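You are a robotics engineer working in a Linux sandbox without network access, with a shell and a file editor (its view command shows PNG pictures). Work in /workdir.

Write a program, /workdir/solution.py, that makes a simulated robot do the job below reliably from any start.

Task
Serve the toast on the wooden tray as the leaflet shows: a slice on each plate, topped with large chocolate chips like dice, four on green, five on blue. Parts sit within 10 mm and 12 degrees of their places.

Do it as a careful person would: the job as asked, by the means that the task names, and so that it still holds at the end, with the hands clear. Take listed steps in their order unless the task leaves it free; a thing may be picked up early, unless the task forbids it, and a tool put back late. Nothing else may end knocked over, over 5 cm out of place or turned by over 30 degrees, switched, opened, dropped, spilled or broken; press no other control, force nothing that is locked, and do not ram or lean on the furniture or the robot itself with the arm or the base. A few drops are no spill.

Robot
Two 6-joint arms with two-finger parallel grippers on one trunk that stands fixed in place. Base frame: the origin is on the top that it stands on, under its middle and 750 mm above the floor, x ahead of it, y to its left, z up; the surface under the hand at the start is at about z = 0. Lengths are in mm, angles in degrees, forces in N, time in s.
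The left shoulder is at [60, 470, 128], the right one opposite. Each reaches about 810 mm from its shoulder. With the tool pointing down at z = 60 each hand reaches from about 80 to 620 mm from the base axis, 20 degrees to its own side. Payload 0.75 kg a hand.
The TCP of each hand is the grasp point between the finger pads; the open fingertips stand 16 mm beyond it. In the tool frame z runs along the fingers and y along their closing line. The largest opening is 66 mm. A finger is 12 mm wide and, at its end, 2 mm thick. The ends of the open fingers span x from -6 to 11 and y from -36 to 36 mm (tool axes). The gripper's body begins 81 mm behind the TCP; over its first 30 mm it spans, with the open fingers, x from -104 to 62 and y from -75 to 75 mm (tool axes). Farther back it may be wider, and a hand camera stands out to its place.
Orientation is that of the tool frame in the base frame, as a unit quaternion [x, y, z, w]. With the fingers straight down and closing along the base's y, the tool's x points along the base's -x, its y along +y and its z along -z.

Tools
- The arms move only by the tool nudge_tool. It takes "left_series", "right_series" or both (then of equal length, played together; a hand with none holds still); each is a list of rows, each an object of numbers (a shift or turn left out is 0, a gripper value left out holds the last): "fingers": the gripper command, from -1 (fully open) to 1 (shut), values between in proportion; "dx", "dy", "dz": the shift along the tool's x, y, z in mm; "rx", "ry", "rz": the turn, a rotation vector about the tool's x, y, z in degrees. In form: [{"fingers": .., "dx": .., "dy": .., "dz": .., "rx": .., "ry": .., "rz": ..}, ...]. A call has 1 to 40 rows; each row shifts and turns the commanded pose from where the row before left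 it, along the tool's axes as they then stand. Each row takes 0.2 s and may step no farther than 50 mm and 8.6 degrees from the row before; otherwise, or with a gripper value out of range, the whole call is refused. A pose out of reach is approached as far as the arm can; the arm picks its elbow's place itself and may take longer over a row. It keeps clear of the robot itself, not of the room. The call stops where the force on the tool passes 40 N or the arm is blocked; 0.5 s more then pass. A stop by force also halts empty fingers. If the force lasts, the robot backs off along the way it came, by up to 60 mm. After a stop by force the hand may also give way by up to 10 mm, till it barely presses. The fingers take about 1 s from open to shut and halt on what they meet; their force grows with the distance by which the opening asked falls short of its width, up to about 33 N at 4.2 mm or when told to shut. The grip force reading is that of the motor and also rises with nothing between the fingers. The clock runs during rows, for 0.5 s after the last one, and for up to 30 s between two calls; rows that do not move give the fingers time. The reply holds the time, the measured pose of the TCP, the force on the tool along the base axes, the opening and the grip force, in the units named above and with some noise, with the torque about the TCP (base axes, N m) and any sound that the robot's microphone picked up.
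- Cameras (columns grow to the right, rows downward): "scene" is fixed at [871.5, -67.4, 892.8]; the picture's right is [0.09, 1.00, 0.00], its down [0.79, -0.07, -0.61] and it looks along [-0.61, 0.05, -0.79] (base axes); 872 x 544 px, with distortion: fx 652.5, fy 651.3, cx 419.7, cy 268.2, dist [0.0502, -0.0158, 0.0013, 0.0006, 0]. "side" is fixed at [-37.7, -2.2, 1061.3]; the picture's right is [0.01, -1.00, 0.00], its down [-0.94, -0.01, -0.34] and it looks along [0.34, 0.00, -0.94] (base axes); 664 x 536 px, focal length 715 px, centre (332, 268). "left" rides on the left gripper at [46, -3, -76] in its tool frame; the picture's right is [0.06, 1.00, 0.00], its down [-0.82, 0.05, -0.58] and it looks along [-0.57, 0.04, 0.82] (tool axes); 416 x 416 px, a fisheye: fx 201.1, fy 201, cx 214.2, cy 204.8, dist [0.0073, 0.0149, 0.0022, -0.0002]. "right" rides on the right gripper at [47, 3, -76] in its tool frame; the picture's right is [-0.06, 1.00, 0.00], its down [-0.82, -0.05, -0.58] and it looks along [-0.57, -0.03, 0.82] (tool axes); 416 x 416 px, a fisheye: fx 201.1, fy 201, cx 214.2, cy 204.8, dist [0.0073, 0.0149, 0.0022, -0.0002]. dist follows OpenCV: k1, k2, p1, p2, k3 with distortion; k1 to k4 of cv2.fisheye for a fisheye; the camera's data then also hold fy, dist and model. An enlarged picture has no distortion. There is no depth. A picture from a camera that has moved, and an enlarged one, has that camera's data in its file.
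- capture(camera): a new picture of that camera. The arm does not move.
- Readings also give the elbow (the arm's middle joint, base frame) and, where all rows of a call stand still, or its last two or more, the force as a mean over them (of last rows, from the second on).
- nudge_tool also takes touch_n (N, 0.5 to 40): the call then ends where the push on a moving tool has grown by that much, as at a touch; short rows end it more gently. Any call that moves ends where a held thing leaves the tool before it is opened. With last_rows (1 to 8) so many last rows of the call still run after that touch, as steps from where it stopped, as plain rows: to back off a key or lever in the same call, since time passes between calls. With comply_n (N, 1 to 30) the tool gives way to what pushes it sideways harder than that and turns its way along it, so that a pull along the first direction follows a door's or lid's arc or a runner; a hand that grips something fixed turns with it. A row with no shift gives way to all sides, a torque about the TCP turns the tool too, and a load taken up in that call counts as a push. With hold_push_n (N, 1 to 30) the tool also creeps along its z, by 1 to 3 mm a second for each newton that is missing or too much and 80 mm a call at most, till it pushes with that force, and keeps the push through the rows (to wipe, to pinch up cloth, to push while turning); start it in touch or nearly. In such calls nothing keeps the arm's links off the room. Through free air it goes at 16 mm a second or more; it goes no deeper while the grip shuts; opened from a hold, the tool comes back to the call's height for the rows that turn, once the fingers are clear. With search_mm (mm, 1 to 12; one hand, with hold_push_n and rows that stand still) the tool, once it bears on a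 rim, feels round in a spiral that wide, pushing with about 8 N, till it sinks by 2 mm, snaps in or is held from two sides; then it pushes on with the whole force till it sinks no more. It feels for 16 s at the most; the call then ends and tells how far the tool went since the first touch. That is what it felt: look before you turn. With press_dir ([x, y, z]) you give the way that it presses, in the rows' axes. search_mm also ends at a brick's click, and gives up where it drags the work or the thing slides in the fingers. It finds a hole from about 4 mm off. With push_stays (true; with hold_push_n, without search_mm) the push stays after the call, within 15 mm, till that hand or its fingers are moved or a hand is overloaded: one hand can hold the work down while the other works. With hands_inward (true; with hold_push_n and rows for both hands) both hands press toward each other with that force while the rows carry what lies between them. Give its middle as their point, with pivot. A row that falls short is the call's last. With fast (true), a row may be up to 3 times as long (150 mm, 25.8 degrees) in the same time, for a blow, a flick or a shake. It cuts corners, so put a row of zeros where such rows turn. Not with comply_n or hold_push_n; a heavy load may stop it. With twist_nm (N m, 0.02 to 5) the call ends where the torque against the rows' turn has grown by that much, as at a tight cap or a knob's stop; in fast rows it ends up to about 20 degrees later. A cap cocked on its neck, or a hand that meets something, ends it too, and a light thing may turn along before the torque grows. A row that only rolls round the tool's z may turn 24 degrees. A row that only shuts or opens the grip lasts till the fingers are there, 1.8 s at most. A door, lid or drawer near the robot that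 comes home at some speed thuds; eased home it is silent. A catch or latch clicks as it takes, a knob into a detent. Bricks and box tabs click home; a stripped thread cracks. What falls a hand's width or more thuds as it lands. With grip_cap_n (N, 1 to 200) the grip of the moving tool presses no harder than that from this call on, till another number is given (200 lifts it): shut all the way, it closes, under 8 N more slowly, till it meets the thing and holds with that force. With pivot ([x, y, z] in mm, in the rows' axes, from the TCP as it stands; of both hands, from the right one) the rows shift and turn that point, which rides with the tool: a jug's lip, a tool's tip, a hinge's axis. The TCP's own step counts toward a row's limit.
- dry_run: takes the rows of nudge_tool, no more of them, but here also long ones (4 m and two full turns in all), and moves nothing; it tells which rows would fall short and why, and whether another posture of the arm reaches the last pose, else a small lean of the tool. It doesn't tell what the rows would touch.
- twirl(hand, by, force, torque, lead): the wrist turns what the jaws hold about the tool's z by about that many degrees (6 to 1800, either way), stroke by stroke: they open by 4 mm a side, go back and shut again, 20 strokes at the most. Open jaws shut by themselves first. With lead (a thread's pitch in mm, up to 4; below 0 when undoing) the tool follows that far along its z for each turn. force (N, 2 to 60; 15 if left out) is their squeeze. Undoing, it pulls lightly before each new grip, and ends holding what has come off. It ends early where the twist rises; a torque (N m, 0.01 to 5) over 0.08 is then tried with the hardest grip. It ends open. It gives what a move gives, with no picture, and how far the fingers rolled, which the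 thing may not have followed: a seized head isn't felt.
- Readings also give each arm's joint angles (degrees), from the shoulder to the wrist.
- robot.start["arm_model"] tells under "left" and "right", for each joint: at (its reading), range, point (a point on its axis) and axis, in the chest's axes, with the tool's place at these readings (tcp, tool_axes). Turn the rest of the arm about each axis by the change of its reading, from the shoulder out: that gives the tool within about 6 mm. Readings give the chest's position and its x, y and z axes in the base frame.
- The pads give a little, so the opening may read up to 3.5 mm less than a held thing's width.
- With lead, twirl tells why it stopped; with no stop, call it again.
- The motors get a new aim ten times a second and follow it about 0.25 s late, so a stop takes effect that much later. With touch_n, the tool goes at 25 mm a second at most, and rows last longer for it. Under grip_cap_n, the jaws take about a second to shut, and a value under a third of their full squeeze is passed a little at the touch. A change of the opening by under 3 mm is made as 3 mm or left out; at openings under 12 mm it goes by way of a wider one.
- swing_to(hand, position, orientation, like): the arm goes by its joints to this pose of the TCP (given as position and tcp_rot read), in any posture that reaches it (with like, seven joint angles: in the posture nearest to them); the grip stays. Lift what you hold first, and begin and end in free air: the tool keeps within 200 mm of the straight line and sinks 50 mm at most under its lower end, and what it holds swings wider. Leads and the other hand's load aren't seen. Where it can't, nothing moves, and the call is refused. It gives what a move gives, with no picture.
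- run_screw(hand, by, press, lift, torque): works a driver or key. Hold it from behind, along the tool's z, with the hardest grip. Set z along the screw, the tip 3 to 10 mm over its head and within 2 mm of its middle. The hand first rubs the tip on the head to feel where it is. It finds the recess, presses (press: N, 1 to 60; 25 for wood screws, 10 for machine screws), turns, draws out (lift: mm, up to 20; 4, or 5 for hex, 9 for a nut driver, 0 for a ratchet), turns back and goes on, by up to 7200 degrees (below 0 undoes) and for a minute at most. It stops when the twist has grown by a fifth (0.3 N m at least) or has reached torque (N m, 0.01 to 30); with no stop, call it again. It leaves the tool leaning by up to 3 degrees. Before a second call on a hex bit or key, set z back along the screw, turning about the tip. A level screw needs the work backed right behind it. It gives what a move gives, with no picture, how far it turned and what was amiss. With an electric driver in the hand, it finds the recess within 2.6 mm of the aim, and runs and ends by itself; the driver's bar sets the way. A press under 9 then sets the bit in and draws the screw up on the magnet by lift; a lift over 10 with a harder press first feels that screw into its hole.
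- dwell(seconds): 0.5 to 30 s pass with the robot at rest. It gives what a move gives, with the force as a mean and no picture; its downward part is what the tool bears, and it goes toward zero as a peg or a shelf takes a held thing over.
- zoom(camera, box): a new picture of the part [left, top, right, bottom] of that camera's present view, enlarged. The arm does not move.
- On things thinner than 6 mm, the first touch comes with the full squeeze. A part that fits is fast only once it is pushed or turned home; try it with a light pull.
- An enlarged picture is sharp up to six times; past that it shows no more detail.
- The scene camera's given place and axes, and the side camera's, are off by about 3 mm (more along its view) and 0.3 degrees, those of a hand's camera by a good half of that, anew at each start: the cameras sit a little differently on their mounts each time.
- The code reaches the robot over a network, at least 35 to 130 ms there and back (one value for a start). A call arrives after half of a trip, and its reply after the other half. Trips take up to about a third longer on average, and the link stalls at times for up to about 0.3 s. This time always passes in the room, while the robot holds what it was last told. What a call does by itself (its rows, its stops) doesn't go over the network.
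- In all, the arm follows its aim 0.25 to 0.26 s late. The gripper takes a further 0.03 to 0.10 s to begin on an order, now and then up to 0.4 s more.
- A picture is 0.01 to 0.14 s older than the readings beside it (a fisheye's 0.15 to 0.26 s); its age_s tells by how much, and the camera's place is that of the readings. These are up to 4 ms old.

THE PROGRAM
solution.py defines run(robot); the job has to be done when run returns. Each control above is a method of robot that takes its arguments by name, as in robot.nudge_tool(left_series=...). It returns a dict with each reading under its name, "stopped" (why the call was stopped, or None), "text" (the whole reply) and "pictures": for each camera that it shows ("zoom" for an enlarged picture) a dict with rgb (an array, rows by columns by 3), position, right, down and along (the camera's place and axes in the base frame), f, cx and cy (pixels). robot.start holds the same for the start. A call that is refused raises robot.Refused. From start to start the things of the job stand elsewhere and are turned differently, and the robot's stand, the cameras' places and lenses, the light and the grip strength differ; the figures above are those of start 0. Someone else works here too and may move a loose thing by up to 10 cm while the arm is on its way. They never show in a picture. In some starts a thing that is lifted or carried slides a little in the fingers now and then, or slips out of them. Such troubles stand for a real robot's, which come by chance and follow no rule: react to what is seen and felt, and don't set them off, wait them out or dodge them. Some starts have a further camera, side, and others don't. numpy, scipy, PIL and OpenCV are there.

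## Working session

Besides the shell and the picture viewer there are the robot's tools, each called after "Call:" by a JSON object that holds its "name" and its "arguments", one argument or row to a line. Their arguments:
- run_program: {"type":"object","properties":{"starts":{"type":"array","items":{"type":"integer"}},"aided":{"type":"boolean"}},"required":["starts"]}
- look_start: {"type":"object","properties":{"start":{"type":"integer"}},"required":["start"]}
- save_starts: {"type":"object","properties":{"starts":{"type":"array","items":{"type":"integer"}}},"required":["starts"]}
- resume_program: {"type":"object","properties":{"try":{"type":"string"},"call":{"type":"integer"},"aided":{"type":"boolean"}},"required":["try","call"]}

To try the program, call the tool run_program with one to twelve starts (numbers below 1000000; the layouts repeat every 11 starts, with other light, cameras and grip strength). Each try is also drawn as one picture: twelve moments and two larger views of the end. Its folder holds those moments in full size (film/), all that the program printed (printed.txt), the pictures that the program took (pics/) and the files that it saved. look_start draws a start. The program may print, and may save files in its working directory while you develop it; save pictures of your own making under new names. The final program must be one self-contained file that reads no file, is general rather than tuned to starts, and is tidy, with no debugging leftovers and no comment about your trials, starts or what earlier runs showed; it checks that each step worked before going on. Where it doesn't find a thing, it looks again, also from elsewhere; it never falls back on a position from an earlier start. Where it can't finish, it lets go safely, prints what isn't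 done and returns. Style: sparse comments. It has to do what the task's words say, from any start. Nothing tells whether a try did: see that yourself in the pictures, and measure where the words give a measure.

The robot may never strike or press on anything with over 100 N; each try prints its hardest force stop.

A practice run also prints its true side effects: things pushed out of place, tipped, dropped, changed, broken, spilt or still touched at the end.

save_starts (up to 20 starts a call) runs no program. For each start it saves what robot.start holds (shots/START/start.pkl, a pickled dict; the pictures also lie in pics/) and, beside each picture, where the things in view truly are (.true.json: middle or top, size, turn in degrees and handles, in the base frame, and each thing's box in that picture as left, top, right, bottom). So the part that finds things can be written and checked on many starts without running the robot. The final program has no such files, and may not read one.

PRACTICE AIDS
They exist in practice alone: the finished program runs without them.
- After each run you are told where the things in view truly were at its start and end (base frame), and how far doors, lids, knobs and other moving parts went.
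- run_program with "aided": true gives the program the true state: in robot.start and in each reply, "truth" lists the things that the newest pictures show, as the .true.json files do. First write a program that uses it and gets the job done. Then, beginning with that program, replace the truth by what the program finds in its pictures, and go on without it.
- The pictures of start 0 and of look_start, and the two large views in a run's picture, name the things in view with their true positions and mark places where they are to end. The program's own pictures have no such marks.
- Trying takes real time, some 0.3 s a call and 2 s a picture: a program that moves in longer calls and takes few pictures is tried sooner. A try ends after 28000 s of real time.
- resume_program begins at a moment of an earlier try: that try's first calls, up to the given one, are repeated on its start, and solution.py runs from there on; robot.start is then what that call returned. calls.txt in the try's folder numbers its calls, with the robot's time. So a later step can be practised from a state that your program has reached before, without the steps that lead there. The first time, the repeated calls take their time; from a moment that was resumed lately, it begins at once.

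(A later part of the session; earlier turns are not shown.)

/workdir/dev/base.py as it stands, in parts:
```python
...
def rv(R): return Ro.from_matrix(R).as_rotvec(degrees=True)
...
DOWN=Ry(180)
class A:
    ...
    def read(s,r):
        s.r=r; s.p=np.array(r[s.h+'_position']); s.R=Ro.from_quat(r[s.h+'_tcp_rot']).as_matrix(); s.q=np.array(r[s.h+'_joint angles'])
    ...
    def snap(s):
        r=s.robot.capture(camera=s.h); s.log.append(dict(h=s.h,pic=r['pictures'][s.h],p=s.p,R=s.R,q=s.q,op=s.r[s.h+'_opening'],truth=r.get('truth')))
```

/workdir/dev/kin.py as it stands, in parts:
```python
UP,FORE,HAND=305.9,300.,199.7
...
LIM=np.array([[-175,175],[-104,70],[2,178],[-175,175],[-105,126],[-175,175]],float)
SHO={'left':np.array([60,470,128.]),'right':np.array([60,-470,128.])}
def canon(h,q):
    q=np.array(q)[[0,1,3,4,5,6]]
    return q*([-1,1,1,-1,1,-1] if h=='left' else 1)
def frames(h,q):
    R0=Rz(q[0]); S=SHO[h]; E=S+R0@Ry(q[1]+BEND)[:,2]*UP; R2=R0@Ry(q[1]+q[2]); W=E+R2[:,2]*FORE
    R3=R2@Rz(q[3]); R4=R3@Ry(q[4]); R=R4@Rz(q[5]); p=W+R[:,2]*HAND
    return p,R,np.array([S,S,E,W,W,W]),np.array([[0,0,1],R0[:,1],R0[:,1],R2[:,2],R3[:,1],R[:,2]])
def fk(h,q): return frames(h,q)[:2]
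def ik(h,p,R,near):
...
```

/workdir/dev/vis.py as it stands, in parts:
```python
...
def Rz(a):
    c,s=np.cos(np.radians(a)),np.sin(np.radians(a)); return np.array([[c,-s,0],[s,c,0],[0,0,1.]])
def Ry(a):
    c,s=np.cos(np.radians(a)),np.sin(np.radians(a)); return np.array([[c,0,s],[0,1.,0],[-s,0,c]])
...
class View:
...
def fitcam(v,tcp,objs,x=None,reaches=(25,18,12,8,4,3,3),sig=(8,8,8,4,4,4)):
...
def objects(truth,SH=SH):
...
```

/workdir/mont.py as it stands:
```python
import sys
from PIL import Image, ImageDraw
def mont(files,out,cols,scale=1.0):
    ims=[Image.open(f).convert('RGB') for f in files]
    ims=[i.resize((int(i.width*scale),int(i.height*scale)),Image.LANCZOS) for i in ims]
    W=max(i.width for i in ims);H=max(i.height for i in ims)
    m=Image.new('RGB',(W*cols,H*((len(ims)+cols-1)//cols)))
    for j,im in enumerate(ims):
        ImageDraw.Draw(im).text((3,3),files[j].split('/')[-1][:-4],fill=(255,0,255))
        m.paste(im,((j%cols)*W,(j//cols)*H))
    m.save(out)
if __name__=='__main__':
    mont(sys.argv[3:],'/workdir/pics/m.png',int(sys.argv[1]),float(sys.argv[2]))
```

```bash
cd /workdir; ls runs; for d in runs/005_start5 runs/006_start5; do ls -la $d $d/pics; cat $d/printed.txt | head; done; ps aux | head -20; uptime
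```

```text
002_start5
003_start4
004_start5
005_start15
005_start5
005_start6
006_start5
runs/005_start5:
total 32
drwxr-xr-x 4 agent agent  4096 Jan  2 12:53 .
drwxr-xr-x 9 agent agent  4096 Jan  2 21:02 ..
drwxr-xr-x 2 agent agent 12288 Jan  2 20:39 .link
drwxr-xr-x 2 agent agent  4096 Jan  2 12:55 pics
-rw-r--r-- 1 agent agent     0 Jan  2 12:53 printed.txt
-rw-r--r-- 1 agent agent  4988 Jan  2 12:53 solution.py

runs/005_start5/pics:
total 13428
drwxr-xr-x 2 agent agent   4096 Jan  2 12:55 .
drwxr-xr-x 4 agent agent   4096 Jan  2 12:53 ..
-rw-r--r-- 1 agent agent    269 Jan  1  1970 000_left.json
-rw-r--r-- 1 agent agent 264223 Jan  1  1970 000_left.png
-rw-r--r-- 1 agent agent    274 Jan  1  1970 000_right.json
-rw-r--r-- 1 agent agent 251240 Jan  1  1970 000_right.png
-rw-r--r-- 1 agent agent    275 Jan  1  1970 000_scene.json
-rw-r--r-- 1 agent agent 572597 Jan  1  1970 000_scene.png
-rw-r--r-- 1 agent agent    199 Jan  1  1970 000_side.json
-rw-r--r-- 1 agent agent 441183 Jan  1  1970 000_side.png
-rw-r--r-- 1 agent agent    272 Jan  1  1970 007_left.json
-rw-r--r-- 1 agent agent 273120 Jan  1  1970 007_left.png
-rw-r--r-- 1 agent agent    272 Jan  1  1970 009_left.json
-rw-r--r-- 1 agent agent 279750 Jan  1  1970 009_left.png
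-rw-r--r-- 1 agent agent    274 Jan  1  1970 015_left.json
-rw-r--r-- 1 agent agent 271220 Jan  1  1970 015_left.png
-rw-r--r-- 1 agent agent    269 Jan  1  1970 018_left.json
-rw-r--r-- 1 agent agent 274928 Jan  1  1970 018_left.png
-rw-r--r-- 1 agent agent    273 Jan  1  1970 021_left.json
-rw-r--r-- 1 agent agent 274299 Jan  1  1970 021_left.png
-rw-r--r-- 1 agent agent    272 Jan  1  1970 027_left.json
-rw-r--r-- 1 agent agent 280187 Jan  1  1970 027_left.png
-rw-r--r-- 1 agent agent    273 Jan  1  1970 029_left.json
-rw-r--r-- 1 agent agent 274508 Jan  1  1970 029_left.png
-rw-r--r-- 1 agent agent    270 Jan  1  1970 032_left.json
-rw-r--r-- 1 agent agent 279094 Jan  1  1970 032_left.png
-rw-r--r-- 1 agent agent    272 Jan  1  1970 038_left.json
-rw-r--r-- 1 agent agent 272066 Jan  1  1970 038_left.png
-rw-r--r-- 1 agent agent    271 Jan  1  1970 042_left.json
-rw-r--r-- 1 agent agent 281084 Jan  1  1970 042_left.png
-rw-r--r-- 1 agent agent    269 Jan  1  1970 044_left.json
-rw-r--r-- 1 agent agent 275256 Jan  1  1970 044_left.png
-rw-r--r-- 1 agent agent    270 Jan  1  1970 050_left.json
-rw-r--r-- 1 agent agent 284560 Jan  1  1970 050_left.png
-rw-r--r-- 1 agent agent    275 Jan  1  1970 053_left.json
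-rw-r--r-- 1 agent agent 278699 Jan  1  1970 053_left.png
-rw-r--r-- 1 agent agent    271 Jan  1  1970 056_left.json
-rw-r--r-- 1 agent agent 275688 Jan  1  1970 056_left.png
-rw-r--r-- 1 agent agent    271 Jan  1  1970 061_left.json
-rw-r--r-- 1 agent agent 279047 Jan  1  1970 061_left.png
-rw-r--r-- 1 agent agent    267 Jan  1  1970 064_left.json
-rw-r--r-- 1 agent agent 271510 Jan  1  1970 064_left.png
-rw-r--r-- 1 agent agent    271 Jan  1  1970 066_left.json
-rw-r--r-- 1 agent agent 279654 Jan  1  1970 066_left.png
-rw-r--r-- 1 agent agent    272 Jan  1  1970 073_left.json
-rw-r--r-- 1 agent agent 282400 Jan  1  1970 073_left.png
-rw-r--r-- 1 agent agent    273 Jan  1  1970 075_left.json
-rw-r--r-- 1 agent agent 267994 Jan  1  1970 075_left.png
-rw-r--r-- 1 agent agent    274 Jan  1  1970 078_left.json
-rw-r--r-- 1 agent agent 275848 Jan  1  1970 078_left.png
-rw-r--r-- 1 agent agent    273 Jan  1  1970 083_left.json
-rw-r--r-- 1 agent agent 275873 Jan  1  1970 083_left.png
-rw-r--r-- 1 agent agent    272 Jan  1  1970 086_left.json
-rw-r--r-- 1 agent agent 277674 Jan  1  1970 086_left.png
-rw-r--r-- 1 agent agent    273 Jan  1  1970 088_left.json
-rw-r--r-- 1 agent agent 269668 Jan  1  1970 088_left.png
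-rw-r--r-- 1 agent agent    272 Jan  1  1970 094_left.json
-rw-r--r-- 1 agent agent 274042 Jan  1  1970 094_left.png
-rw-r--r-- 1 agent agent    270 Jan  1  1970 096_left.json
-rw-r--r-- 1 agent agent 286016 Jan  1  1970 096_left.png
-rw-r--r-- 1 agent agent    271 Jan  1  1970 099_left.json
-rw-r--r-- 1 agent agent 277844 Jan  1  1970 099_left.png
-rw-r--r-- 1 agent agent    271 Jan  1  1970 104_right.json
-rw-r--r-- 1 agent agent 270969 Jan  1  1970 104_right.png
-rw-r--r-- 1 agent agent    272 Jan  1  1970 106_right.json
-rw-r--r-- 1 agent agent 266229 Jan  1  1970 106_right.png
-rw-r--r-- 1 agent agent    271 Jan  1  1970 112_right.json
-rw-r--r-- 1 agent agent 257247 Jan  1  1970 112_right.png
-rw-r--r-- 1 agent agent    270 Jan  1  1970 114_right.json
-rw-r--r-- 1 agent agent 268355 Jan  1  1970 114_right.png
-rw-r--r-- 1 agent agent    272 Jan  1  1970 117_right.json
-rw-r--r-- 1 agent agent 269925 Jan  1  1970 117_right.png
-rw-r--r-- 1 agent agent    272 Jan  1  1970 122_right.json
-rw-r--r-- 1 agent agent 262542 Jan  1  1970 122_right.png
-rw-r--r-- 1 agent agent    272 Jan  1  1970 126_right.json
-rw-r--r-- 1 agent agent 264932 Jan  1  1970 126_right.png
-rw-r--r-- 1 agent agent    274 Jan  1  1970 128_right.json
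-rw-r--r-- 1 agent agent 270513 Jan  1  1970 128_right.png
-rw-r--r-- 1 agent agent    273 Jan  1  1970 134_right.json
-rw-r--r-- 1 agent agent 258702 Jan  1  1970 134_right.png
-rw-r--r-- 1 agent agent    274 Jan  1  1970 136_right.json
-rw-r--r-- 1 agent agent 255441 Jan  1  1970 136_right.png
-rw-r--r-- 1 agent agent    272 Jan  1  1970 139_right.json
-rw-r--r-- 1 agent agent 258291 Jan  1  1970 139_right.png
-rw-r--r-- 1 agent agent    270 Jan  1  1970 144_right.json
-rw-r--r-- 1 agent agent 252456 Jan  1  1970 144_right.png
-rw-r--r-- 1 agent agent    275 Jan  1  1970 147_right.json
-rw-r--r-- 1 agent agent 255036 Jan  1  1970 147_right.png
-rw-r--r-- 1 agent agent    270 Jan  1  1970 149_right.json
-rw-r--r-- 1 agent agent 272298 Jan  1  1970 149_right.png
-rw-r--r-- 1 agent agent    273 Jan  1  1970 155_right.json
-rw-r--r-- 1 agent agent 264113 Jan  1  1970 155_right.png
-rw-r--r-- 1 agent agent    275 Jan  1  1970 157_right.json
-rw-r--r-- 1 agent agent 255147 Jan  1  1970 157_right.png
-rw-r--r-- 1 agent agent    273 Jan  1  1970 159_right.json
-rw-r--r-- 1 agent agent 261381 Jan  1  1970 159_right.png
-rw-r--r-- 1 agent agent    268 Jan  1  1970 165_right.json
-rw-r--r-- 1 agent agent 257349 Jan  1  1970 165_right.png
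runs/006_start5:
total 32
drwxr-xr-x 4 agent agent  4096 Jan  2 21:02 .
drwxr-xr-x 9 agent agent  4096 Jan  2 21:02 ..
drwxr-xr-x 2 agent agent 12288 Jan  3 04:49 .link
drwxr-xr-x 2 agent agent  4096 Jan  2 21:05 pics
-rw-r--r-- 1 agent agent     0 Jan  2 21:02 printed.txt
-rw-r--r-- 1 agent agent  4988 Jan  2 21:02 solution.py

runs/006_start5/pics:
total 13428
drwxr-xr-x 2 agent agent   4096 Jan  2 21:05 .
drwxr-xr-x 4 agent agent   4096 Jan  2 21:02 ..
-rw-r--r-- 1 agent agent    269 Jan  1  1970 000_left.json
-rw-r--r-- 1 agent agent 264223 Jan  1  1970 000_left.png
-rw-r--r-- 1 agent agent    274 Jan  1  1970 000_right.json
-rw-r--r-- 1 agent agent 251240 Jan  1  1970 000_right.png
-rw-r--r-- 1 agent agent    275 Jan  1  1970 000_scene.json
-rw-r--r-- 1 agent agent 572547 Jan  1  1970 000_scene.png
-rw-r--r-- 1 agent agent    199 Jan  1  1970 000_side.json
-rw-r--r-- 1 agent agent 441130 Jan  1  1970 000_side.png
-rw-r--r-- 1 agent agent    270 Jan  1  1970 007_left.json
-rw-r--r-- 1 agent agent 273083 Jan  1  1970 007_left.png
-rw-r--r-- 1 agent agent    271 Jan  1  1970 009_left.json
-rw-r--r-- 1 agent agent 279489 Jan  1  1970 009_left.png
-rw-r--r-- 1 agent agent    272 Jan  1  1970 015_left.json
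-rw-r--r-- 1 agent agent 271039 Jan  1  1970 015_left.png
-rw-r--r-- 1 agent agent    272 Jan  1  1970 018_left.json
-rw-r--r-- 1 agent agent 274863 Jan  1  1970 018_left.png
-rw-r--r-- 1 agent agent    273 Jan  1  1970 021_left.json
-rw-r--r-- 1 agent agent 274236 Jan  1  1970 021_left.png
-rw-r--r-- 1 agent agent    268 Jan  1  1970 027_left.json
-rw-r--r-- 1 agent agent 280482 Jan  1  1970 027_left.png
-rw-r--r-- 1 agent agent    274 Jan  1  1970 029_left.json
-rw-r--r-- 1 agent agent 274450 Jan  1  1970 029_left.png
-rw-r--r-- 1 agent agent    270 Jan  1  1970 032_left.json
-rw-r--r-- 1 agent agent 279241 Jan  1  1970 032_left.png
-rw-r--r-- 1 agent agent    272 Jan  1  1970 038_left.json
-rw-r--r-- 1 agent agent 271735 Jan  1  1970 038_left.png
-rw-r--r-- 1 agent agent    271 Jan  1  1970 042_left.json
-rw-r--r-- 1 agent agent 280863 Jan  1  1970 042_left.png
-rw-r--r-- 1 agent agent    271 Jan  1  1970 044_left.json
-rw-r--r-- 1 agent agent 275346 Jan  1  1970 044_left.png
-rw-r--r-- 1 agent agent    270 Jan  1  1970 050_left.json
-rw-r--r-- 1 agent agent 284457 Jan  1  1970 050_left.png
-rw-r--r-- 1 agent agent    276 Jan  1  1970 053_left.json
-rw-r--r-- 1 agent agent 278821 Jan  1  1970 053_left.png
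-rw-r--r-- 1 agent agent    271 Jan  1  1970 056_left.json
-rw-r--r-- 1 agent agent 275516 Jan  1  1970 056_left.png
-rw-r--r-- 1 agent agent    271 Jan  1  1970 061_left.json
-rw-r--r-- 1 agent agent 278775 Jan  1  1970 061_left.png
-rw-r--r-- 1 agent agent    269 Jan  1  1970 064_left.json
-rw-r--r-- 1 agent agent 271023 Jan  1  1970 064_left.png
-rw-r--r-- 1 agent agent    271 Jan  1  1970 067_left.json
-rw-r--r-- 1 agent agent 281666 Jan  1  1970 067_left.png
-rw-r--r-- 1 agent agent    271 Jan  1  1970 073_left.json
-rw-r--r-- 1 agent agent 282327 Jan  1  1970 073_left.png
-rw-r--r-- 1 agent agent    275 Jan  1  1970 075_left.json
-rw-r--r-- 1 agent agent 267938 Jan  1  1970 075_left.png
-rw-r--r-- 1 agent agent    271 Jan  1  1970 078_left.json
-rw-r--r-- 1 agent agent 275242 Jan  1  1970 078_left.png
-rw-r--r-- 1 agent agent    274 Jan  1  1970 083_left.json
-rw-r--r-- 1 agent agent 275799 Jan  1  1970 083_left.png
-rw-r--r-- 1 agent agent    272 Jan  1  1970 086_left.json
-rw-r--r-- 1 agent agent 277610 Jan  1  1970 086_left.png
-rw-r--r-- 1 agent agent    272 Jan  1  1970 088_left.json
-rw-r--r-- 1 agent agent 269471 Jan  1  1970 088_left.png
-rw-r--r-- 1 agent agent    272 Jan  1  1970 094_left.json
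-rw-r--r-- 1 agent agent 274326 Jan  1  1970 094_left.png
-rw-r--r-- 1 agent agent    270 Jan  1  1970 096_left.json
-rw-r--r-- 1 agent agent 286025 Jan  1  1970 096_left.png
-rw-r--r-- 1 agent agent    271 Jan  1  1970 099_left.json
-rw-r--r-- 1 agent agent 278182 Jan  1  1970 099_left.png
-rw-r--r-- 1 agent agent    271 Jan  1  1970 104_right.json
-rw-r--r-- 1 agent agent 270740 Jan  1  1970 104_right.png
-rw-r--r-- 1 agent agent    271 Jan  1  1970 106_right.json
-rw-r--r-- 1 agent agent 266260 Jan  1  1970 106_right.png
-rw-r--r-- 1 agent agent    271 Jan  1  1970 112_right.json
-rw-r--r-- 1 agent agent 256936 Jan  1  1970 112_right.png
-rw-r--r-- 1 agent agent    270 Jan  1  1970 114_right.json
-rw-r--r-- 1 agent agent 268371 Jan  1  1970 114_right.png
-rw-r--r-- 1 agent agent    269 Jan  1  1970 117_right.json
-rw-r--r-- 1 agent agent 269855 Jan  1  1970 117_right.png
-rw-r--r-- 1 agent agent    273 Jan  1  1970 122_right.json
-rw-r--r-- 1 agent agent 262664 Jan  1  1970 122_right.png
-rw-r--r-- 1 agent agent    273 Jan  1  1970 126_right.json
-rw-r--r-- 1 agent agent 265282 Jan  1  1970 126_right.png
-rw-r--r-- 1 agent agent    276 Jan  1  1970 128_right.json
-rw-r--r-- 1 agent agent 270243 Jan  1  1970 128_right.png
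-rw-r--r-- 1 agent agent    275 Jan  1  1970 134_right.json
-rw-r--r-- 1 agent agent 258772 Jan  1  1970 134_right.png
-rw-r--r-- 1 agent agent    274 Jan  1  1970 136_right.json
-rw-r--r-- 1 agent agent 255598 Jan  1  1970 136_right.png
-rw-r--r-- 1 agent agent    272 Jan  1  1970 139_right.json
-rw-r--r-- 1 agent agent 258590 Jan  1  1970 139_right.png
-rw-r--r-- 1 agent agent    273 Jan  1  1970 144_right.json
-rw-r--r-- 1 agent agent 252443 Jan  1  1970 144_right.png
-rw-r--r-- 1 agent agent    276 Jan  1  1970 147_right.json
-rw-r--r-- 1 agent agent 255003 Jan  1  1970 147_right.png
-rw-r--r-- 1 agent agent    270 Jan  1  1970 149_right.json
-rw-r--r-- 1 agent agent 272396 Jan  1  1970 149_right.png
-rw-r--r-- 1 agent agent    273 Jan  1  1970 155_right.json
-rw-r--r-- 1 agent agent 263893 Jan  1  1970 155_right.png
-rw-r--r-- 1 agent agent    275 Jan  1  1970 157_right.json
-rw-r--r-- 1 agent agent 255171 Jan  1  1970 157_right.png
-rw-r--r-- 1 agent agent    271 Jan  1  1970 159_right.json
-rw-r--r-- 1 agent agent 261326 Jan  1  1970 159_right.png
-rw-r--r-- 1 agent agent    272 Jan  1  1970 165_right.json
-rw-r--r-- 1 agent agent 257141 Jan  1  1970 165_right.png
USER       PID %CPU %MEM    VSZ   RSS TTY      STAT START   TIME COMMAND
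root         1  0.1  0.3  64220 12376 ?        S<Ll Jan02   1:57 /process_api --firecracker-init --addr 0.0.0.0:2024 --max-ws-buffer-size 32768 --block-local-connections --log-vsock-port 5002 --control-vsock-port 5001 --listen-vsock-port 2024 --tcp-readiness-only --auth-required
root         2  0.0  0.0      0     0 ?        S    Jan02   0:00 [kthreadd]
root         3  0.0  0.0      0     0 ?        S    Jan02   0:00 [pool_workqueue_release]
root         4  0.0  0.0      0     0 ?        I<   Jan02   0:00 [kworker/R-rcu_gp]
root         5  0.0  0.0      0     0 ?        I<   Jan02   0:00 [kworker/R-sync_wq]
root         6  0.0  0.0      0     0 ?        I<   Jan02   0:00 [kworker/R-kvfree_rcu_reclaim]
root         7  0.0  0.0      0     0 ?        I<   Jan02   0:00 [kworker/R-slub_flushwq]
root         8  0.0  0.0      0     0 ?        I<   Jan02   0:00 [kworker/R-netns]
root        10  0.0  0.0      0     0 ?        I<   Jan02   0:00 [kworker/0:0H-kblockd]
root        13  0.0  0.0      0     0 ?        I<   Jan02   0:00 [kworker/R-mm_percpu_wq]
root        14  0.0  0.0      0     0 ?        S    Jan02   0:00 [ksoftirqd/0]
root        15  0.0  0.0      0     0 ?        I    Jan02   0:01 [rcu_preempt]
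root        16  0.0  0.0      0     0 ?        S    Jan02   0:00 [rcu_exp_par_gp_kthread_worker/0]
root        17  0.0  0.0      0     0 ?        S    Jan02   0:00 [rcu_exp_gp_kthread_worker]
root        18  0.0  0.0      0     0 ?        S    Jan02   0:00 [migration/0]
root        19  0.0  0.0      0     0 ?        I<   Jan02   0:00 [kworker/R-vmap_drain]
root        20  0.0  0.0      0     0 ?        I<   Jan02   0:00 [kworker/R-vmap_drain_helpers]
root        21  0.0  0.0      0     0 ?        S    Jan02   0:00 [cpuhp/0]
root        22  0.0  0.0      0     0 ?        S    Jan02   0:00 [cpuhp/1]
 05:25:46 up 18:22,  0 users,  load average: 0.00, 0.00, 0.07
```

```bash
cd /workdir
cat dev/base.py dev/kin.py > /tmp/t.py; cat >> /tmp/t.py <<'E'
rng=np.random.default_rng(1); cmds={}
for h,sg in (('left',1),('right',-1)):
    qc=ik(h,np.array([330,sg*420,260.]),DOWN,np.array([0,0,90,0,90,0.])); k=0; tries=0; cmds[h]=[]
    while k<26 and tries<20000:
        tries+=1
        P=np.array([rng.uniform(170,330),sg*rng.uniform(-60,300),0]); P[2]=rng.uniform(190,260) if P[1]*sg>60 or k==0 else rng.uniform(110,220)
        az=np.degrees(np.arctan2(*(P-SHO[h])[1::-1]))
        R=Rz(az+rng.uniform(-60,60))@Ry(-rng.uniform(-15,45))@DOWN@Rz(rng.uniform(-110,110))
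        q=ik(h,P,R,np.array([0,0,90,0,90,0.]))
        if q is None or (q<LIM[:,0]+8).any() or (q>LIM[:,1]-8).any() or q[4]<20 or abs(q[3])>80: continue
        if (R@[-.57,0,.82])[2]>-.75: continue
        ok=True
        for t in np.linspace(0,1,15):
            p,Rr=fk(h,qc+(q-qc)*t)
            if p[2]<(180 if p[1]*sg>80 else 100) or (p[0]>345 and abs(p[1])<380) or p[0]<150: ok=False
        if not ok and k: continue
        prev=qc; qc=q; k+=1
        if k%3==0:
            for j in range(3): prev=qc; qc=qc+rng.normal(0,1,6)*.8
        cmds[h].append((prev,qc))
    print(h,'poses',k,'tries',tries,'last',fk(h,qc)[0])
pickle.dump(cmds,open('dev/cmds005.pkl','wb'))
E
timeout 200 python3 /tmp/t.py; for s in 5 6 15; do ls runs/005_start$s/pics/*.png | wc -l; done
```

```text
left poses 26 tries 67 last [285.1 147.  245.2]
right poses 18 tries 20000 last [239.6  -0.2  97.5]
48
48
48
```

```bash
cd /workdir; cat > dev/an2.py <<'E'
import sys,pickle,glob,json; sys.path.insert(0,'dev')
from vis import *
exec(open('dev/kin.py').read())
from PIL import Image
cm=pickle.load(open('dev/cmds005.pkl','rb')); res={}
for s in (5,6,15):
    st=pickle.load(open(f'shots/{s}/start.pkl','rb')); T=json.load(open(f'shots/{s}/pics/000_scene.true.json'))['things']; O=objects(T)
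    for h in ('left','right'):
        p=st['pictures'][h]; R0=Ro.from_quat(st[h+'_tcp_rot']).as_matrix(); mC=R0.T@(p['position']-st[h+'_position']); mR=R0.T@np.c_[p['right'],p['down'],p['along']]
        out=[]
        for i,f in enumerate(sorted(glob.glob(f'runs/005_start{s}/pics/*_{h}.json'))[1:]):
            pic=json.load(open(f)); pic['rgb']=np.array(Image.open(f[:-4]+'png').convert('RGB')); v=View(pic)
            R=v.R@mR.T; u,_,vt=np.linalg.svd(R); R=u@vt; tcp=v.C-R@mC
            q=ik(h,tcp,R,cm[h][i][1])
            x,S,r,t,_=fitcam(v,tcp,O)
            out.append(dict(q=q,p=tcp,R=R,x=x,S=S,n=len(r),med=np.median(abs(r)),qc=cm[h][i][1],q0=cm[h][i][0],f=f))
        res[s,h]=out
pickle.dump(res,open('dev/fit005.pkl','wb'))
E
timeout 500 python3 dev/an2.py; cat > dev/an3.py <<'E'
import sys,pickle; sys.path.insert(0,'dev')
from vis import *
exec(open('dev/kin.py').read())
res=pickle.load(open('dev/fit005.pkl','rb'))
def feats(h,e):
    p,R,P,A=frames(h,e['q']); rad=np.pi/180
    J=np.vstack([np.cross(A,p-P).T*rad,A.T])
    m=[(P[1]+P[2])/2,(P[2]+P[3])/2,P[3]+R[:,2]*90]; ms=[.8,.8,.9]
    tau=np.array([sum(ms[k]*np.cross(m[k]-P[j],[0,0,-9.8])@A[j] for k in range([0,0,1,2,2,2][j],3)) for j in range(6)])/1000
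    tw=lambda c,Rr: np.block([[Rr,np.cross(Rr.T,p-c).T*rad],[np.zeros((3,3)),Rr]])
    cam=p+R@[46,0,-76]
    ln=np.vstack([np.c_[(P[2]-P[1])/UP,A[3],A[5]],np.zeros((3,3))])
    return dict(off=J,grav=J*tau,mount=tw(cam,R),base=tw(SHO[h],np.eye(3)),ln=ln,back=J*np.sign(e['qc']-e['q0']),sg=J*np.tanh(tau/.05),scale=J*(e['q']-[0,0,90,0,90,0])/90,tcp=tw(p,np.eye(3)),
      yawf=tw(p,Rz(e['q'][0])),tool=tw(p,R)),tau
PR=dict(off=[3]*6,grav=[0,.5,.5,2,2,0],mount=[2,2,2,.2,.2,.2],base=[3,3,3,.5,.5,.5],ln=[2]*3,back=[.3]*6,sg=[0,0,0,.5,.5,0],scale=[1]*6,tcp=[5,5,5,3,3,3],yawf=[5,5,5,3,3,3],tool=[5,5,5,3,3,3])
if __name__=='__main__':
  for keys in (['off','mount'],['off','mount','grav'],['off','mount','grav','base'],['off','mount','grav','back'],['off','mount','grav','scale'],['off','mount','grav','ln'],['off','mount','grav','sg'],['tcp','mount'],['yawf','mount'],list(PR)[:8]):
    print(keys); sig=np.concatenate([PR[k] for k in keys]); tot=[]
    for (s,h),o in res.items():
        o=[e for e in o if e['n']>100 and e['med']<.45]
        F=[np.hstack([feats(h,e)[0][k] for k in keys])*sig for e in o]
        W=[np.linalg.inv(e['S']+np.diag([.5,.5,.5,.15,.15,.15])**2) for e in o]; wt=np.ones(len(o))
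        for it in range(6):
            th=np.linalg.solve(sum(k*f.T@w@f for k,f,w in zip(wt,F,W))+np.eye(len(sig)),sum(k*f.T@w@e['x'] for k,f,w,e in zip(wt,F,W,o)))
            r=np.array([e['x']-f@th for f,e in zip(F,o)]); chi=np.array([a@w@a for a,w in zip(r,W)]); wt=1/(1+chi/20)
        tot.append(np.median(chi))
        if len(keys)==3 and keys[-1]=='grav' or len(keys)>7: print('  ',s,h,len(o),'res',(np.median(abs(r),0)*1.5).round(2).tolist(),(th*sig).round(1)[:18])
    print('   chi',np.round(tot,1))
E
timeout 200 python3 dev/an3.py
```

```text
['off', 'mount']
   chi [18.2 13.  57.  15.3 21.6 26.3]
['off', 'mount', 'grav']
   5 left 24 res [3.34, 2.44, 2.26, 0.79, 0.69, 0.3] [-0.2 -0.1  0.2  0.5  0.5 -1.8 -1.2  1.   1.6 -0.1 -0.2 -0.   0.  -0.  -0.1  0.6 -0.1  0. ]
   5 right 17 res [1.47, 1.82, 0.82, 0.37, 0.33, 0.22] [ 1.6 -0.5  0.5 -2.9 -1.   6.   0.4  1.8  1.3  0.2 -0.4  0.   0.   0.  -0.2  0.7  1.3  0. ]
   6 left 25 res [6.17, 3.04, 1.73, 0.78, 1.17, 0.67] [-2.7 -0.5 -0.3  5.5 -2.2 -1.6 -1.1 -0.8 -0.4  0.1  0.1 -0.   0.   0.1  0.1  0.5 -0.5  0. ]
   6 right 18 res [2.01, 2.16, 1.25, 0.68, 0.44, 0.39] [ 0.4 -0.1  0.  -1.2  0.4  1.3  0.4  0.7 -0.5  0.2 -0.3  0.   0.  -0.  -0.1  0.6  0.4  0. ]
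   15 left 25 res [2.16, 2.25, 3.07, 0.38, 0.78, 0.3] [ 1.8 -1.2  1.  -3.8  0.2  0.8 -2.1  1.   0.9  0.   0.2 -0.   0.  -0.  -0.  -0.1 -0.1  0. ]
   15 right 18 res [3.55, 1.98, 1.18, 0.22, 0.35, 0.42] [ 2.6 -0.2  1.4 -4.9 -2.8  2.4 -0.9  0.5 -1.   0.1 -0.2  0.   0.   0.  -0.3  1.4  0.1  0. ]
   chi [18.  12.2 59.  14.7 20.8 24.9]
['off', 'mount', 'grav', 'base']
   chi [13.8 10.6 46.3 15.6 13.5 18.6]
['off', 'mount', 'grav', 'back']
   chi [17.2  9.6 32.7 12.8 17.4 19.2]
['off', 'mount', 'grav', 'scale']
   chi [17.7 12.3 49.2 13.5 18.4 21. ]
['off', 'mount', 'grav', 'ln']
   chi [15.4 11.4 52.8 13.2 17.1 22.5]
['off', 'mount', 'grav', 'sg']
   chi [17.  12.2 54.4 13.9 20.3 25.5]
['tcp', 'mount']
   chi [17.  50.7 87.5 27.6 57.8 91.9]
['yawf', 'mount']
   chi [17.5 29.5 64.7 19.8 32.5 41.4]
['off', 'grav', 'mount', 'base', 'ln', 'back', 'sg', 'scale']
   5 left 24 res [2.52, 2.3, 1.52, 0.71, 0.55, 0.13] [ 0.6 -0.4  1.6  0.3  0.7 -1.5  0.  -0.2 -0.2  1.9 -0.   0.  -0.6  0.8  1.8 -0.2 -0.3 -0. ]
   5 right 17 res [1.07, 1.15, 0.71, 0.32, 0.28, 0.32] [ 0.7 -0.9  0.7 -3.1 -1.1  5.3  0.   0.  -0.2  0.8  1.5  0.   0.3  1.6  1.4  0.1 -0.3  0. ]
   6 left 25 res [3.27, 1.5, 1.19, 0.43, 0.57, 0.36] [-0.6 -0.6  1.4  5.1 -2.1 -0.8  0.  -0.2 -0.   0.9 -0.4  0.  -1.1 -1.2 -0.7 -0.  -0.   0. ]
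   6 right 18 res [1.62, 2.42, 1.08, 0.63, 0.47, 0.31] [ 0.2 -0.7  0.9 -1.3  0.4  1.2  0.   0.  -0.2  0.4 -0.3  0.   0.1  0.6 -0.3  0.2 -0.3  0. ]
   15 left 25 res [1.27, 1.58, 1.56, 0.43, 0.24, 0.2] [ 2.  -2.4  2.3 -3.2  0.7  0.4  0.   0.  -0.2 -0.1  0.2  0.  -1.8  0.9  0.1 -0.1  0.2 -0. ]
   15 right 18 res [1.08, 1.14, 1.08, 0.19, 0.4, 0.37] [ 0.6 -1.1  1.1 -4.6 -2.5  1.2  0.   0.1 -0.1  0.7 -0.   0.  -0.7  0.2  0.6 -0.  -0.2  0. ]
   chi [10.1  7.5 15.8 11.6  7.5  8.5]
```

```bash
cd /workdir; cat > dev/an4.py <<'E'
import sys; sys.path.insert(0,'dev')
from an3 import *
for key in [(6,'left'),(5,'left')]:
  for e in res[key][:20]:
    if e['n']<100 or e['med']>.45: continue
    F,tau=feats(key[1],e); Ji=np.linalg.inv(F['off']); dq=Ji@e['x']; sd=np.sqrt(np.diag(Ji@e['S']@Ji.T))
    print(e['q'].round(0).astype(int),'dq',dq,'sd %.1f'%sd[:3].max(),'dir',''.join('+' if d>0 else '-' for d in e['qc']-e['q0']),'lag',e['qc']-e['q'],'tau',tau[[1,2,3,4]])
  print()
E
timeout 100 python3 dev/an4.py
```

```text
[-46 -18 114   4  82 -73] dq [-5.4 -0.4 -0.1  7.3 -1.7 -4.9] sd 1.2 dir --++-- lag [-0.3 -0.6  0.1 -0.4 -0.1 -0.3] tau [ 3.1  3.8 -0.   0. ]
[-57  -8 103   1  92 -17] dq [-3.4 -0.5  0.4  5.6 -2.7 -3.8] sd 0.5 dir -+--++ lag [ 0.2  0.3 -0.9 -0.9  0.3  0.7] tau [ 4.1  3.7 -0.  -0.1]
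[-70   9  84  -5  73 136] dq [-2.   1.9 -2.9  5.2  1.  -0.7] sd 0.6 dir --++-- lag [ 0.1 -1.3 -0.5 -0.8 -0.2  0.2] tau [6.2 4.  0.1 0.2]
[ -71   -8   98    2   90 -104] dq [-4.1  0.1 -0.1  6.3 -2.6 -1.6] sd 0.4 dir --+++- lag [ 0.4 -0.9  0.1 -0.8  0.2  0.4] tau [ 4.2  3.8 -0.   0. ]
[-43 -13 100 -10  84 135] dq [-4.6 -2.1  1.5  7.  -2.8 -4.2] sd 0.5 dir +-+--+ lag [ 0.5 -0.6  0.1 -0.8 -0.2  0.5] tau [3.7 3.9 0.1 0.1]
[-48  -5  99   0  90 104] dq [-3.2 -1.8  2.1  5.3 -3.3 -3.5] sd 0.4 dir --++-+ lag [ 0.1 -0.9  0.3 -0.6  0.1  0.4] tau [ 4.5  3.8 -0.  -0.1]
[-48  -4  98   0  80 -79] dq [-4.5 -1.6  1.4  7.1 -3.  -3.2] sd 0.7 dir ++---- lag [ 0.6  0.2 -0.6 -0.6 -0.1  0.2] tau [4.7 3.9 0.  0.1]
[-71  52  18   5 115  36] dq [ -2.3   6.  -11.    5.8   3.7  -1. ] sd 3.4 dir -+--+- lag [ 0.1 -0.6 -1.5 -0.9  0.4 -0.3] tau [ 9.1  3.5 -0.1 -0.1]
[-59 -12 107  -4  71 -89] dq [-4.  -0.5  0.3  6.7 -2.9 -2.6] sd 0.4 dir +-+--- lag [ 0.6 -0.8  0.1 -0.9 -0.2  0.2] tau [3.9 4.  0.  0.2]
[ -49  -25  118    7   77 -100] dq [-5.8  0.1 -0.1  6.7 -2.2 -4.5] sd 1.8 dir +-+++- lag [ 0.6 -0.3  0.2 -0.6  0.2  0.5] tau [ 2.5  3.9 -0.1  0.1]
[-41 -25 117 -12  60 -77] dq [-5.6 -1.7  1.2  8.7 -4.  -4.9] sd 0.7 dir +---+- lag [ 0.8 -0.3 -0.6 -1.1  0.3  0.5] tau [2.7 4.2 0.1 0.4]
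[-57  12  74   4  97  93] dq [-3.5 -2.1  2.4  5.7 -3.7 -3.3] sd 0.5 dir -+-+++ lag [-0.1  0.3 -0.6 -0.6 -0.1 -0.1] tau [ 6.2  3.8 -0.1 -0. ]
[-63  24  61 -10  85 -33] dq [-3.   0.1 -0.9  6.3 -1.3 -0.4] sd 0.6 dir -+---- lag [ 0.2  0.  -0.5 -1.2 -0.4  0.2] tau [7.6 3.9 0.1 0.1]
[-66  29  68   4  85 -15] dq [-2.6  0.4 -1.   5.9 -1.  -1.9] sd 0.3 dir -+-+-+ lag [ 0.1 -0.9 -0.2 -0.7 -0.2  0.3] tau [ 7.9  3.8 -0.  -0. ]
[ -56   35   62   -6   93 -126] dq [-2.7  1.4 -2.4  6.2 -0.3 -0.4] sd 3.4 dir ++--+- lag [ 0.1 -0.2 -0.1 -0.8 -0.2 -0.1] tau [ 8.2  3.7  0.1 -0.1]
[ -74   -7  108    9   60 -126] dq [-3.2  0.1 -0.2  6.3 -2.  -2.5] sd 0.3 dir --++-+ lag [ 0.2 -1.1  0.3 -0.8 -0.7  0.5] tau [ 4.5  4.  -0.1  0.3]
[-69   8  82  11  86  13] dq [-4.2  0.4 -1.   7.1 -1.4 -3. ] sd 0.4 dir ----+- lag [ 0.3 -1.1 -0.2 -1.2  0.2 -0. ] tau [ 5.9  3.9 -0.2  0.1]
[-69  24  63  -3 100  38] dq [-3.1  1.2 -2.7  5.9 -0.2 -2.5] sd 0.5 dir -+--++ lag [ 0.2  0.6 -1.4 -1.   0.4  0.6] tau [ 7.3  3.7  0.  -0.1]
[-63  37  45   1  99  35] dq [-2.8  0.8 -1.7  5.3 -0.5 -1.2] sd 0.6 dir ++-+-- lag [ 0.3  0.7 -1.9 -0.9  0.6 -0.1] tau [ 8.5  3.8 -0.  -0. ]

[-47 -18 114   4  82 -74] dq [-1.4 -0.1  0.2  1.6  0.3 -3.4] sd 1.3 dir --++-- lag [ 0.1 -0.6  0.4 -0.5 -0.4  0.2] tau [ 3.1  3.8 -0.   0. ]
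[-57  -8 103   2  92 -17] dq [-1.4 -0.4  0.7  1.5 -0.6 -3.4] sd 0.5 dir -+--++ lag [ 0.1  0.1 -0.5 -1.   0.   0.6] tau [ 4.1  3.7 -0.  -0.1]
[-70   8  85  -5  72 136] dq [-0.   1.9 -3.3 -0.1  3.  -1.7] sd 0.6 dir --++-- lag [ 0.  -1.1 -1.2 -1.   0.3  0.3] tau [6.1 4.  0.1 0.2]
[ -71   -8   98    2   89 -104] dq [ 0.4 -0.9  1.1  0.2 -0.3 -1. ] sd 0.4 dir --+++- lag [ 0.4 -0.8 -0.1 -0.8  0.5  0.3] tau [ 4.2  3.8 -0.   0. ]
[-42 -13 100 -10  84 135] dq [-0.7  0.4 -1.4  0.7  1.8 -2.7] sd 0.5 dir +-+--+ lag [ 0.3 -0.4  0.2 -0.6 -0.1  0.3] tau [3.7 3.9 0.1 0.1]
[-49  -5  99   0  89 103] dq [ 0.6 -1.2  1.8 -0.6 -1.2 -1.2] sd 0.4 dir --++-+ lag [ 0.3 -1.   0.4 -0.6  0.3  0.8] tau [ 4.5  3.8 -0.  -0. ]
[-48  -4  98   0  80 -79] dq [-0.8 -0.7  0.8  1.2 -0.1 -2.3] sd 0.6 dir ++---- lag [ 0.3  0.  -0.5 -0.5 -0.1 -0.3] tau [4.7 3.9 0.  0.1]
[-71  50  21   5 113  36] dq [ 0.2  3.8 -7.   0.6  3.7 -1.1] sd 2.2 dir -+--+- lag [ 0.2  1.1 -4.1 -1.1  2.1  0. ] tau [ 9.1  3.6 -0.1 -0.1]
[-59 -12 107  -4  71 -89] dq [ 0.1 -0.1  0.1  0.4  0.2 -1.3] sd 0.4 dir +-+--- lag [ 0.7 -0.9  0.2 -1.1 -0.2  0.4] tau [4.  4.  0.  0.2]
[ -49  -25  119    7   76 -100] dq [-2.1  0.   0.2  1.8  0.4 -3.8] sd 2.5 dir +-+++- lag [ 0.3 -0.4 -0.  -0.6  0.5  0.2] tau [ 2.5  3.9 -0.1  0.1]
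[-41 -25 117 -13  61 -76] dq [-2.1 -0.6  0.5  2.9 -0.9 -4.2] sd 0.7 dir +---+- lag [ 0.3 -0.1 -0.7 -0.6  0.2 -0.1] tau [2.7 4.2 0.2 0.4]
[-57  12  74   4  96  93] dq [-0.4 -1.3  1.6  0.1 -1.  -2.2] sd 0.5 dir -+-+++ lag [ 0.1  0.3 -0.7 -0.5  0.3  0.5] tau [ 6.2  3.8 -0.  -0. ]
[-63  24  61 -10  85 -33] dq [-0.7  0.5 -1.3  1.7  1.  -2.1] sd 0.5 dir -+---- lag [ 0.3 -0.  -0.7 -1.2 -0.3  0.1] tau [7.6 3.9 0.1 0.1]
[-66  29  68   4  85 -15] dq [-0.3  0.2 -0.4  1.2  0.5 -2.2] sd 0.3 dir -+-+-+ lag [ 0.  -0.7 -0.  -0.8 -0.4  0.3] tau [ 7.8  3.8 -0.1 -0. ]
[ -56   35   62   -6   93 -125] dq [-1.   0.2 -0.6  1.5  1.2 -2.1] sd 1.7 dir ++--+- lag [ 0.1 -0.2 -0.  -0.8 -0.2 -0.3] tau [ 8.2  3.7  0.1 -0.1]
[ -74   -7  108    9   60 -126] dq [ 0.5 -0.5  0.6 -0.1 -0.1 -1.1] sd 0.3 dir --++-+ lag [ 0.2 -1.   0.1 -0.6 -0.6  0.4] tau [ 4.5  4.  -0.1  0.3]
[-69   8  82  11  86  12] dq [-0.8  0.4 -1.1  1.2  1.1 -2.1] sd 0.4 dir ----+- lag [ 0.5 -1.1 -0.3 -1.2  0.4  0.2] tau [ 5.9  3.9 -0.2  0.1]
[-69  24  62  -2 101  39] dq [-0.   1.7 -3.1  0.5  2.1 -1.8] sd 0.6 dir -+--++ lag [ 0.2 -0.  -0.6 -1.3  0.2  0.3] tau [ 7.4  3.7  0.  -0.1]
[-63  37  44   1  99  35] dq [-0.3  1.5 -3.2  0.7  2.2 -1.6] sd 0.7 dir ++-+-- lag [ 0.2  0.4 -1.5 -0.8  0.8 -0.2] tau [ 8.5  3.8 -0.  -0. ]
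```

```bash
cd /workdir
cat > dev/wd.py <<'E'
import faulthandler
faulthandler.dump_traceback_later(900, exit=True)
E
cat dev/wd.py dev/base.py dev/kin.py > solution.py; sed -i 's/^        print(s.h,.cmd.*$//' solution.py; cat >> solution.py <<'E'
def proj(p,P):
    d=np.array(P,float)-p['position']; z=d@p['along']
    return np.array([p['cx']+p['f']*(d@p['right'])/z,p['cy']+p['f']*(d@p['down'])/z]), z
def run(robot):
    rng=np.random.default_rng(1); fr=[]; Q={}; AR={}; pics=[]
    def goq(h,q,n=None,**kw):
        a=AR[h]; qc=Q[h]; rows=[]
        n=n or int(max(1,np.ceil(abs(q-qc).sum()/8),np.ceil(abs(q-qc)[:3].sum()/4.5)))
        for i in range(1,n+1):
            p,R=fk(h,qc+(q-qc)*i/n); d=a.cR.T@(p-a.cp); w=rv(a.cR.T@R); a.cp,a.cR=p,R
            rows.append(dict(zip(['dx','dy','dz','rx','ry','rz'],map(float,np.r_[d,w])),**kw))
        for k in range(0,n,40): r=robot.nudge_tool(**{h+'_series':rows[k:k+40]})
        a.read(r); fr.append(dict(h=h,q0=qc,q=q,qm=canon(h,a.q),p=a.p,R=a.R,F=r[h+'_wrist_force'],stop=r['stopped'],t=r['time_s'],n=n)); Q[h]=q
        if r['stopped']: print(r['stopped'])
    def go(h,P,R,**kw): goq(h,ik(h,np.array(P,float),R,Q[h]),**kw)
    for h,sg in (('left',1),('right',-1)):
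        a=AR[h]=A(robot,h); a.cR=DOWN; P=np.array([330,sg*420,260.])
        a.go(P,DOWN); print('before swing',a.p-P,rv(a.R@DOWN.T))
        t=time.time(); r=robot.swing_to(hand=h,position=P.tolist(),orientation=[0,1,0,0]); a.read(r); print('after swing',a.p-P,rv(a.R@DOWN.T),r['time_s'],time.time()-t, r['text'][-150:])
        Q[h]=ik(h,P,DOWN,canon(h,a.q))
    for h,sg in (('left',1),('right',-1)):
        home=Q[h].copy()
        for P,lean in ([(250,200,200),0],[(300,0,120),15],[(330,-60,120),25],[(200,0,120),40],[(200,250,170),0]):
            P=np.array(P)*[1,sg,1]; az=np.degrees(np.arctan2(*(P-SHO[h])[1::-1]))
            go(h,P,Rz(az)@Ry(-lean)@DOWN); q0=Q[h].copy()
            for j in range(7): goq(h,q0+np.clip(rng.normal(0,1,6),-1.5,1.5)*1.3,1)
        goq(h,np.r_[Q[h][0],Q[h][1]-15,Q[h][2:]]); goq(h,home)
    T={t['name']:t for t in robot.start['truth']}
    c=np.array(T['blue plate']['centre'])
    h='right'; go(h,[330,-380,150],DOWN)
    for off,R in (([60,-120,45],Rz(110)@Ry(-40)@DOWN),):
        pass
    go(h,[250,-120,120],Rz(60)@DOWN); go(h,[200,-130,40],Rz(-100+0)@DOWN if False else Rz(0)@DOWN)
    go(h,[200,-130,40],Rz(-95)@DOWN); AR[h].snap(); pics.append(robot.zoom(camera=h,box=[130,140,300,310])['pictures']['zoom'])
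    go(h,[200,-130,120],Rz(0)@DOWN)
    p=robot.start['pictures']['side']
    for yaw,f in ((0,-1),(90,-1),(90,1),(45,.2)):
        go(h,[270,-60,120],Rz(yaw+15-90)@DOWN,fingers=f); goq(h,Q[h],4)
        u,z=proj(p,AR[h].p+[0,0,70]); s=140*p['f']/z
        pics.append((robot.zoom(camera='side',box=[int(u[0]-s),int(u[1]-s*.8),int(u[0]+s),int(u[1]+s*.8)])['pictures']['zoom'],AR[h].p,AR[h].R)); AR[h].snap()
    pics.append(robot.zoom(camera=h,box=[160,130,270,240])['pictures']['zoom'])
    for n in ('blue plate','green plate'):
        u,z=proj(p,T[n]['centre']); s=85*p['f']/z
        pics.append(robot.zoom(camera='side',box=[int(u[0]-s),int(u[1]-s*.8),int(u[0]+s),int(u[1]+s*.8)])['pictures']['zoom'])
    pickle.dump(dict(log=AR['right'].log,start=robot.start,fr=fr,pics=pics),open('log.pkl','wb'))
E
python3 -c "
import pickle
for i in (16,4,15,10):
    d=pickle.load(open(f'shots/{i}/start.pkl','rb')); print(i,d['pictures']['side']['position'],d['pictures']['side']['f'])"; python3 mont.py 3 0.6 shots/{16,15,13}/pics/000_side.png
```

```text
16 [-24.4 849.8 359. ] 736.3
4 [-14.8 887.7 357.1] 698.2
15 [-169.4 1183.5  422.9] 736.3
10 [-67.1 851.3 415.6] 663.0
```

View /workdir/pics/m.png

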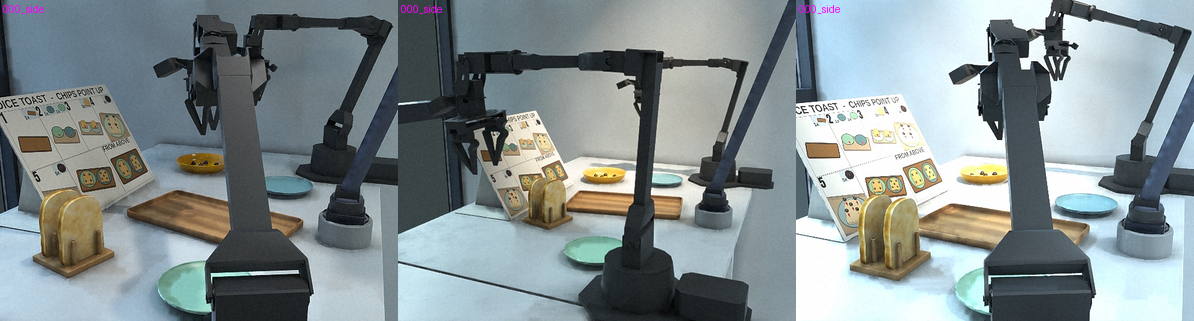

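Call:
{"name": "run_program", "arguments": {
  "starts": [16],
  "aided": true
}}

```text
start 16: the program crashed; ended at 105 s after 86 calls; force stops 0; side effects: none; picture: runs/007_start16/film.png
truly, at the start (base frame, mm): wooden tray middle [269.0, 9.0, 9.0], turned -15.0 degrees; green plate middle [179.0, 287.0, 10.0], turned -48.0 degrees; toast slice middle [413.0, 270.0, 67.0], turned -106.0 degrees; large chocolate chip middle [448.0, -435.0, 10.0], turned -90.0 degrees; large chocolate chip middle [481.0, -411.0, 10.0], turned -43.0 degrees; large chocolate chip middle [482.0, -370.0, 10.0], turned 4.0 degrees; large chocolate chip middle [451.0, -344.0, 10.0], turned 51.0 degrees; blue plate middle [166.0, -261.0, 10.0], turned 12.0 degrees; toast slice middle [463.0, 256.0, 67.0], turned -106.0 degrees; large chocolate chip middle [411.0, -351.0, 10.0], turned 98.0 degrees; large chocolate chip middle [392.0, -387.0, 10.0], turned 145.0 degrees; large chocolate chip middle [408.0, -424.0, 10.0], turned -168.0 degrees; large chocolate chip middle [452.0, -400.0, 10.0], turned -121.0 degrees; large chocolate chip middle [425.0, -379.0, 10.0], turned -74.0 degrees; wide yellow dish middle [439.0, -389.0, 16.0], turned -90.0 degrees; leaflet middle [616.0, -14.0, 133.0], turned -89.0 degrees
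truly, at the end (base frame, mm): wooden tray middle [269.0, 9.0, 9.0], turned -15.0 degrees; green plate middle [179.0, 287.0, 10.0], turned -48.0 degrees; toast slice middle [413.0, 270.0, 67.0], turned -106.0 degrees; large chocolate chip middle [448.0, -435.0, 10.0], turned -90.0 degrees; large chocolate chip middle [481.0, -411.0, 10.0], turned -43.0 degrees; large chocolate chip middle [482.0, -370.0, 10.0], turned 4.0 degrees; large chocolate chip middle [451.0, -344.0, 10.0], turned 51.0 degrees; blue plate middle [166.0, -261.0, 10.0], turned 12.0 degrees; toast slice middle [463.0, 256.0, 67.0], turned -106.0 degrees; large chocolate chip middle [411.0, -351.0, 10.0], turned 98.0 degrees; large chocolate chip middle [392.0, -387.0, 10.0], turned 145.0 degrees; large chocolate chip middle [408.0, -424.0, 10.0], turned -168.0 degrees; large chocolate chip middle [452.0, -400.0, 10.0], turned -121.0 degrees; large chocolate chip middle [425.0, -379.0, 10.0], turned -74.0 degrees; wooden toast stand middle [438.0, 263.0, 28.0], turned -106.0 degrees; wide yellow dish middle [439.0, -389.0, 16.0], turned -90.0 degrees
before swing [ 3.1 -0.2  2.9] [ 0.   0.7 -0.1]
after swing [ 1.  0. -5.] [ 0.   1.1 -0.2] 3.7 0.5193865299224854 0.2, 91.2, 26.9]
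right_elbow: [11.0, -495.0, 428.9]
chest position: [0.0, -0.0, 128.1]
chest axes: [[1.0, 0.0, 0.0], [0.0, 1.0, 0.0], [0.0, 0.0, 1.0]]
before swing [-1.9  1.1 -1.7] [-0.   1.   0.1]
after swing [-0.4  0.6 -1.7] [0.1 0.7 0.2] 5.8 0.46805596351623535 0.2, 95.5, 10.3]
right_elbow: [38.0, -474.0, 432.8]
chest position: [0.0, -0.0, 128.1]
chest axes: [[1.0, 0.0, 0.0], [0.0, 1.0, 0.0], [0.0, 0.0, 1.0]]
Traceback (most recent call last):
  File "solution.py", line 82, in run
    for j in range(7): goq(h,q0+np.clip(rng.normal(0,1,6),-1.5,1.5)*1.3,1)
                       ~~~^^^^^^^^^^^^^^^^^^^^^^^^^^^^^^^^^^^^^^^^^^^^^^^^
  File "solution.py", line 68, in goq
    for k in range(0,n,40): r=robot.nudge_tool(**{h+'_series':rows[k:k+40]})
                              ~~~~~~~~~~~~~~~~^^^^^^^^^^^^^^^^^^^^^^^^^^^^^^
Refused: row 1 steps farther than a row can; nothing moved
```

```bash
cd /workdir; sed -i 's/-1.5,1.5)\*1.3,1)/-1.5,1.5)*1.3)/' solution.py; grep -n "1.3)" solution.py
```

```text
82:            for j in range(7): goq(h,q0+np.clip(rng.normal(0,1,6),-1.5,1.5)*1.3)
```

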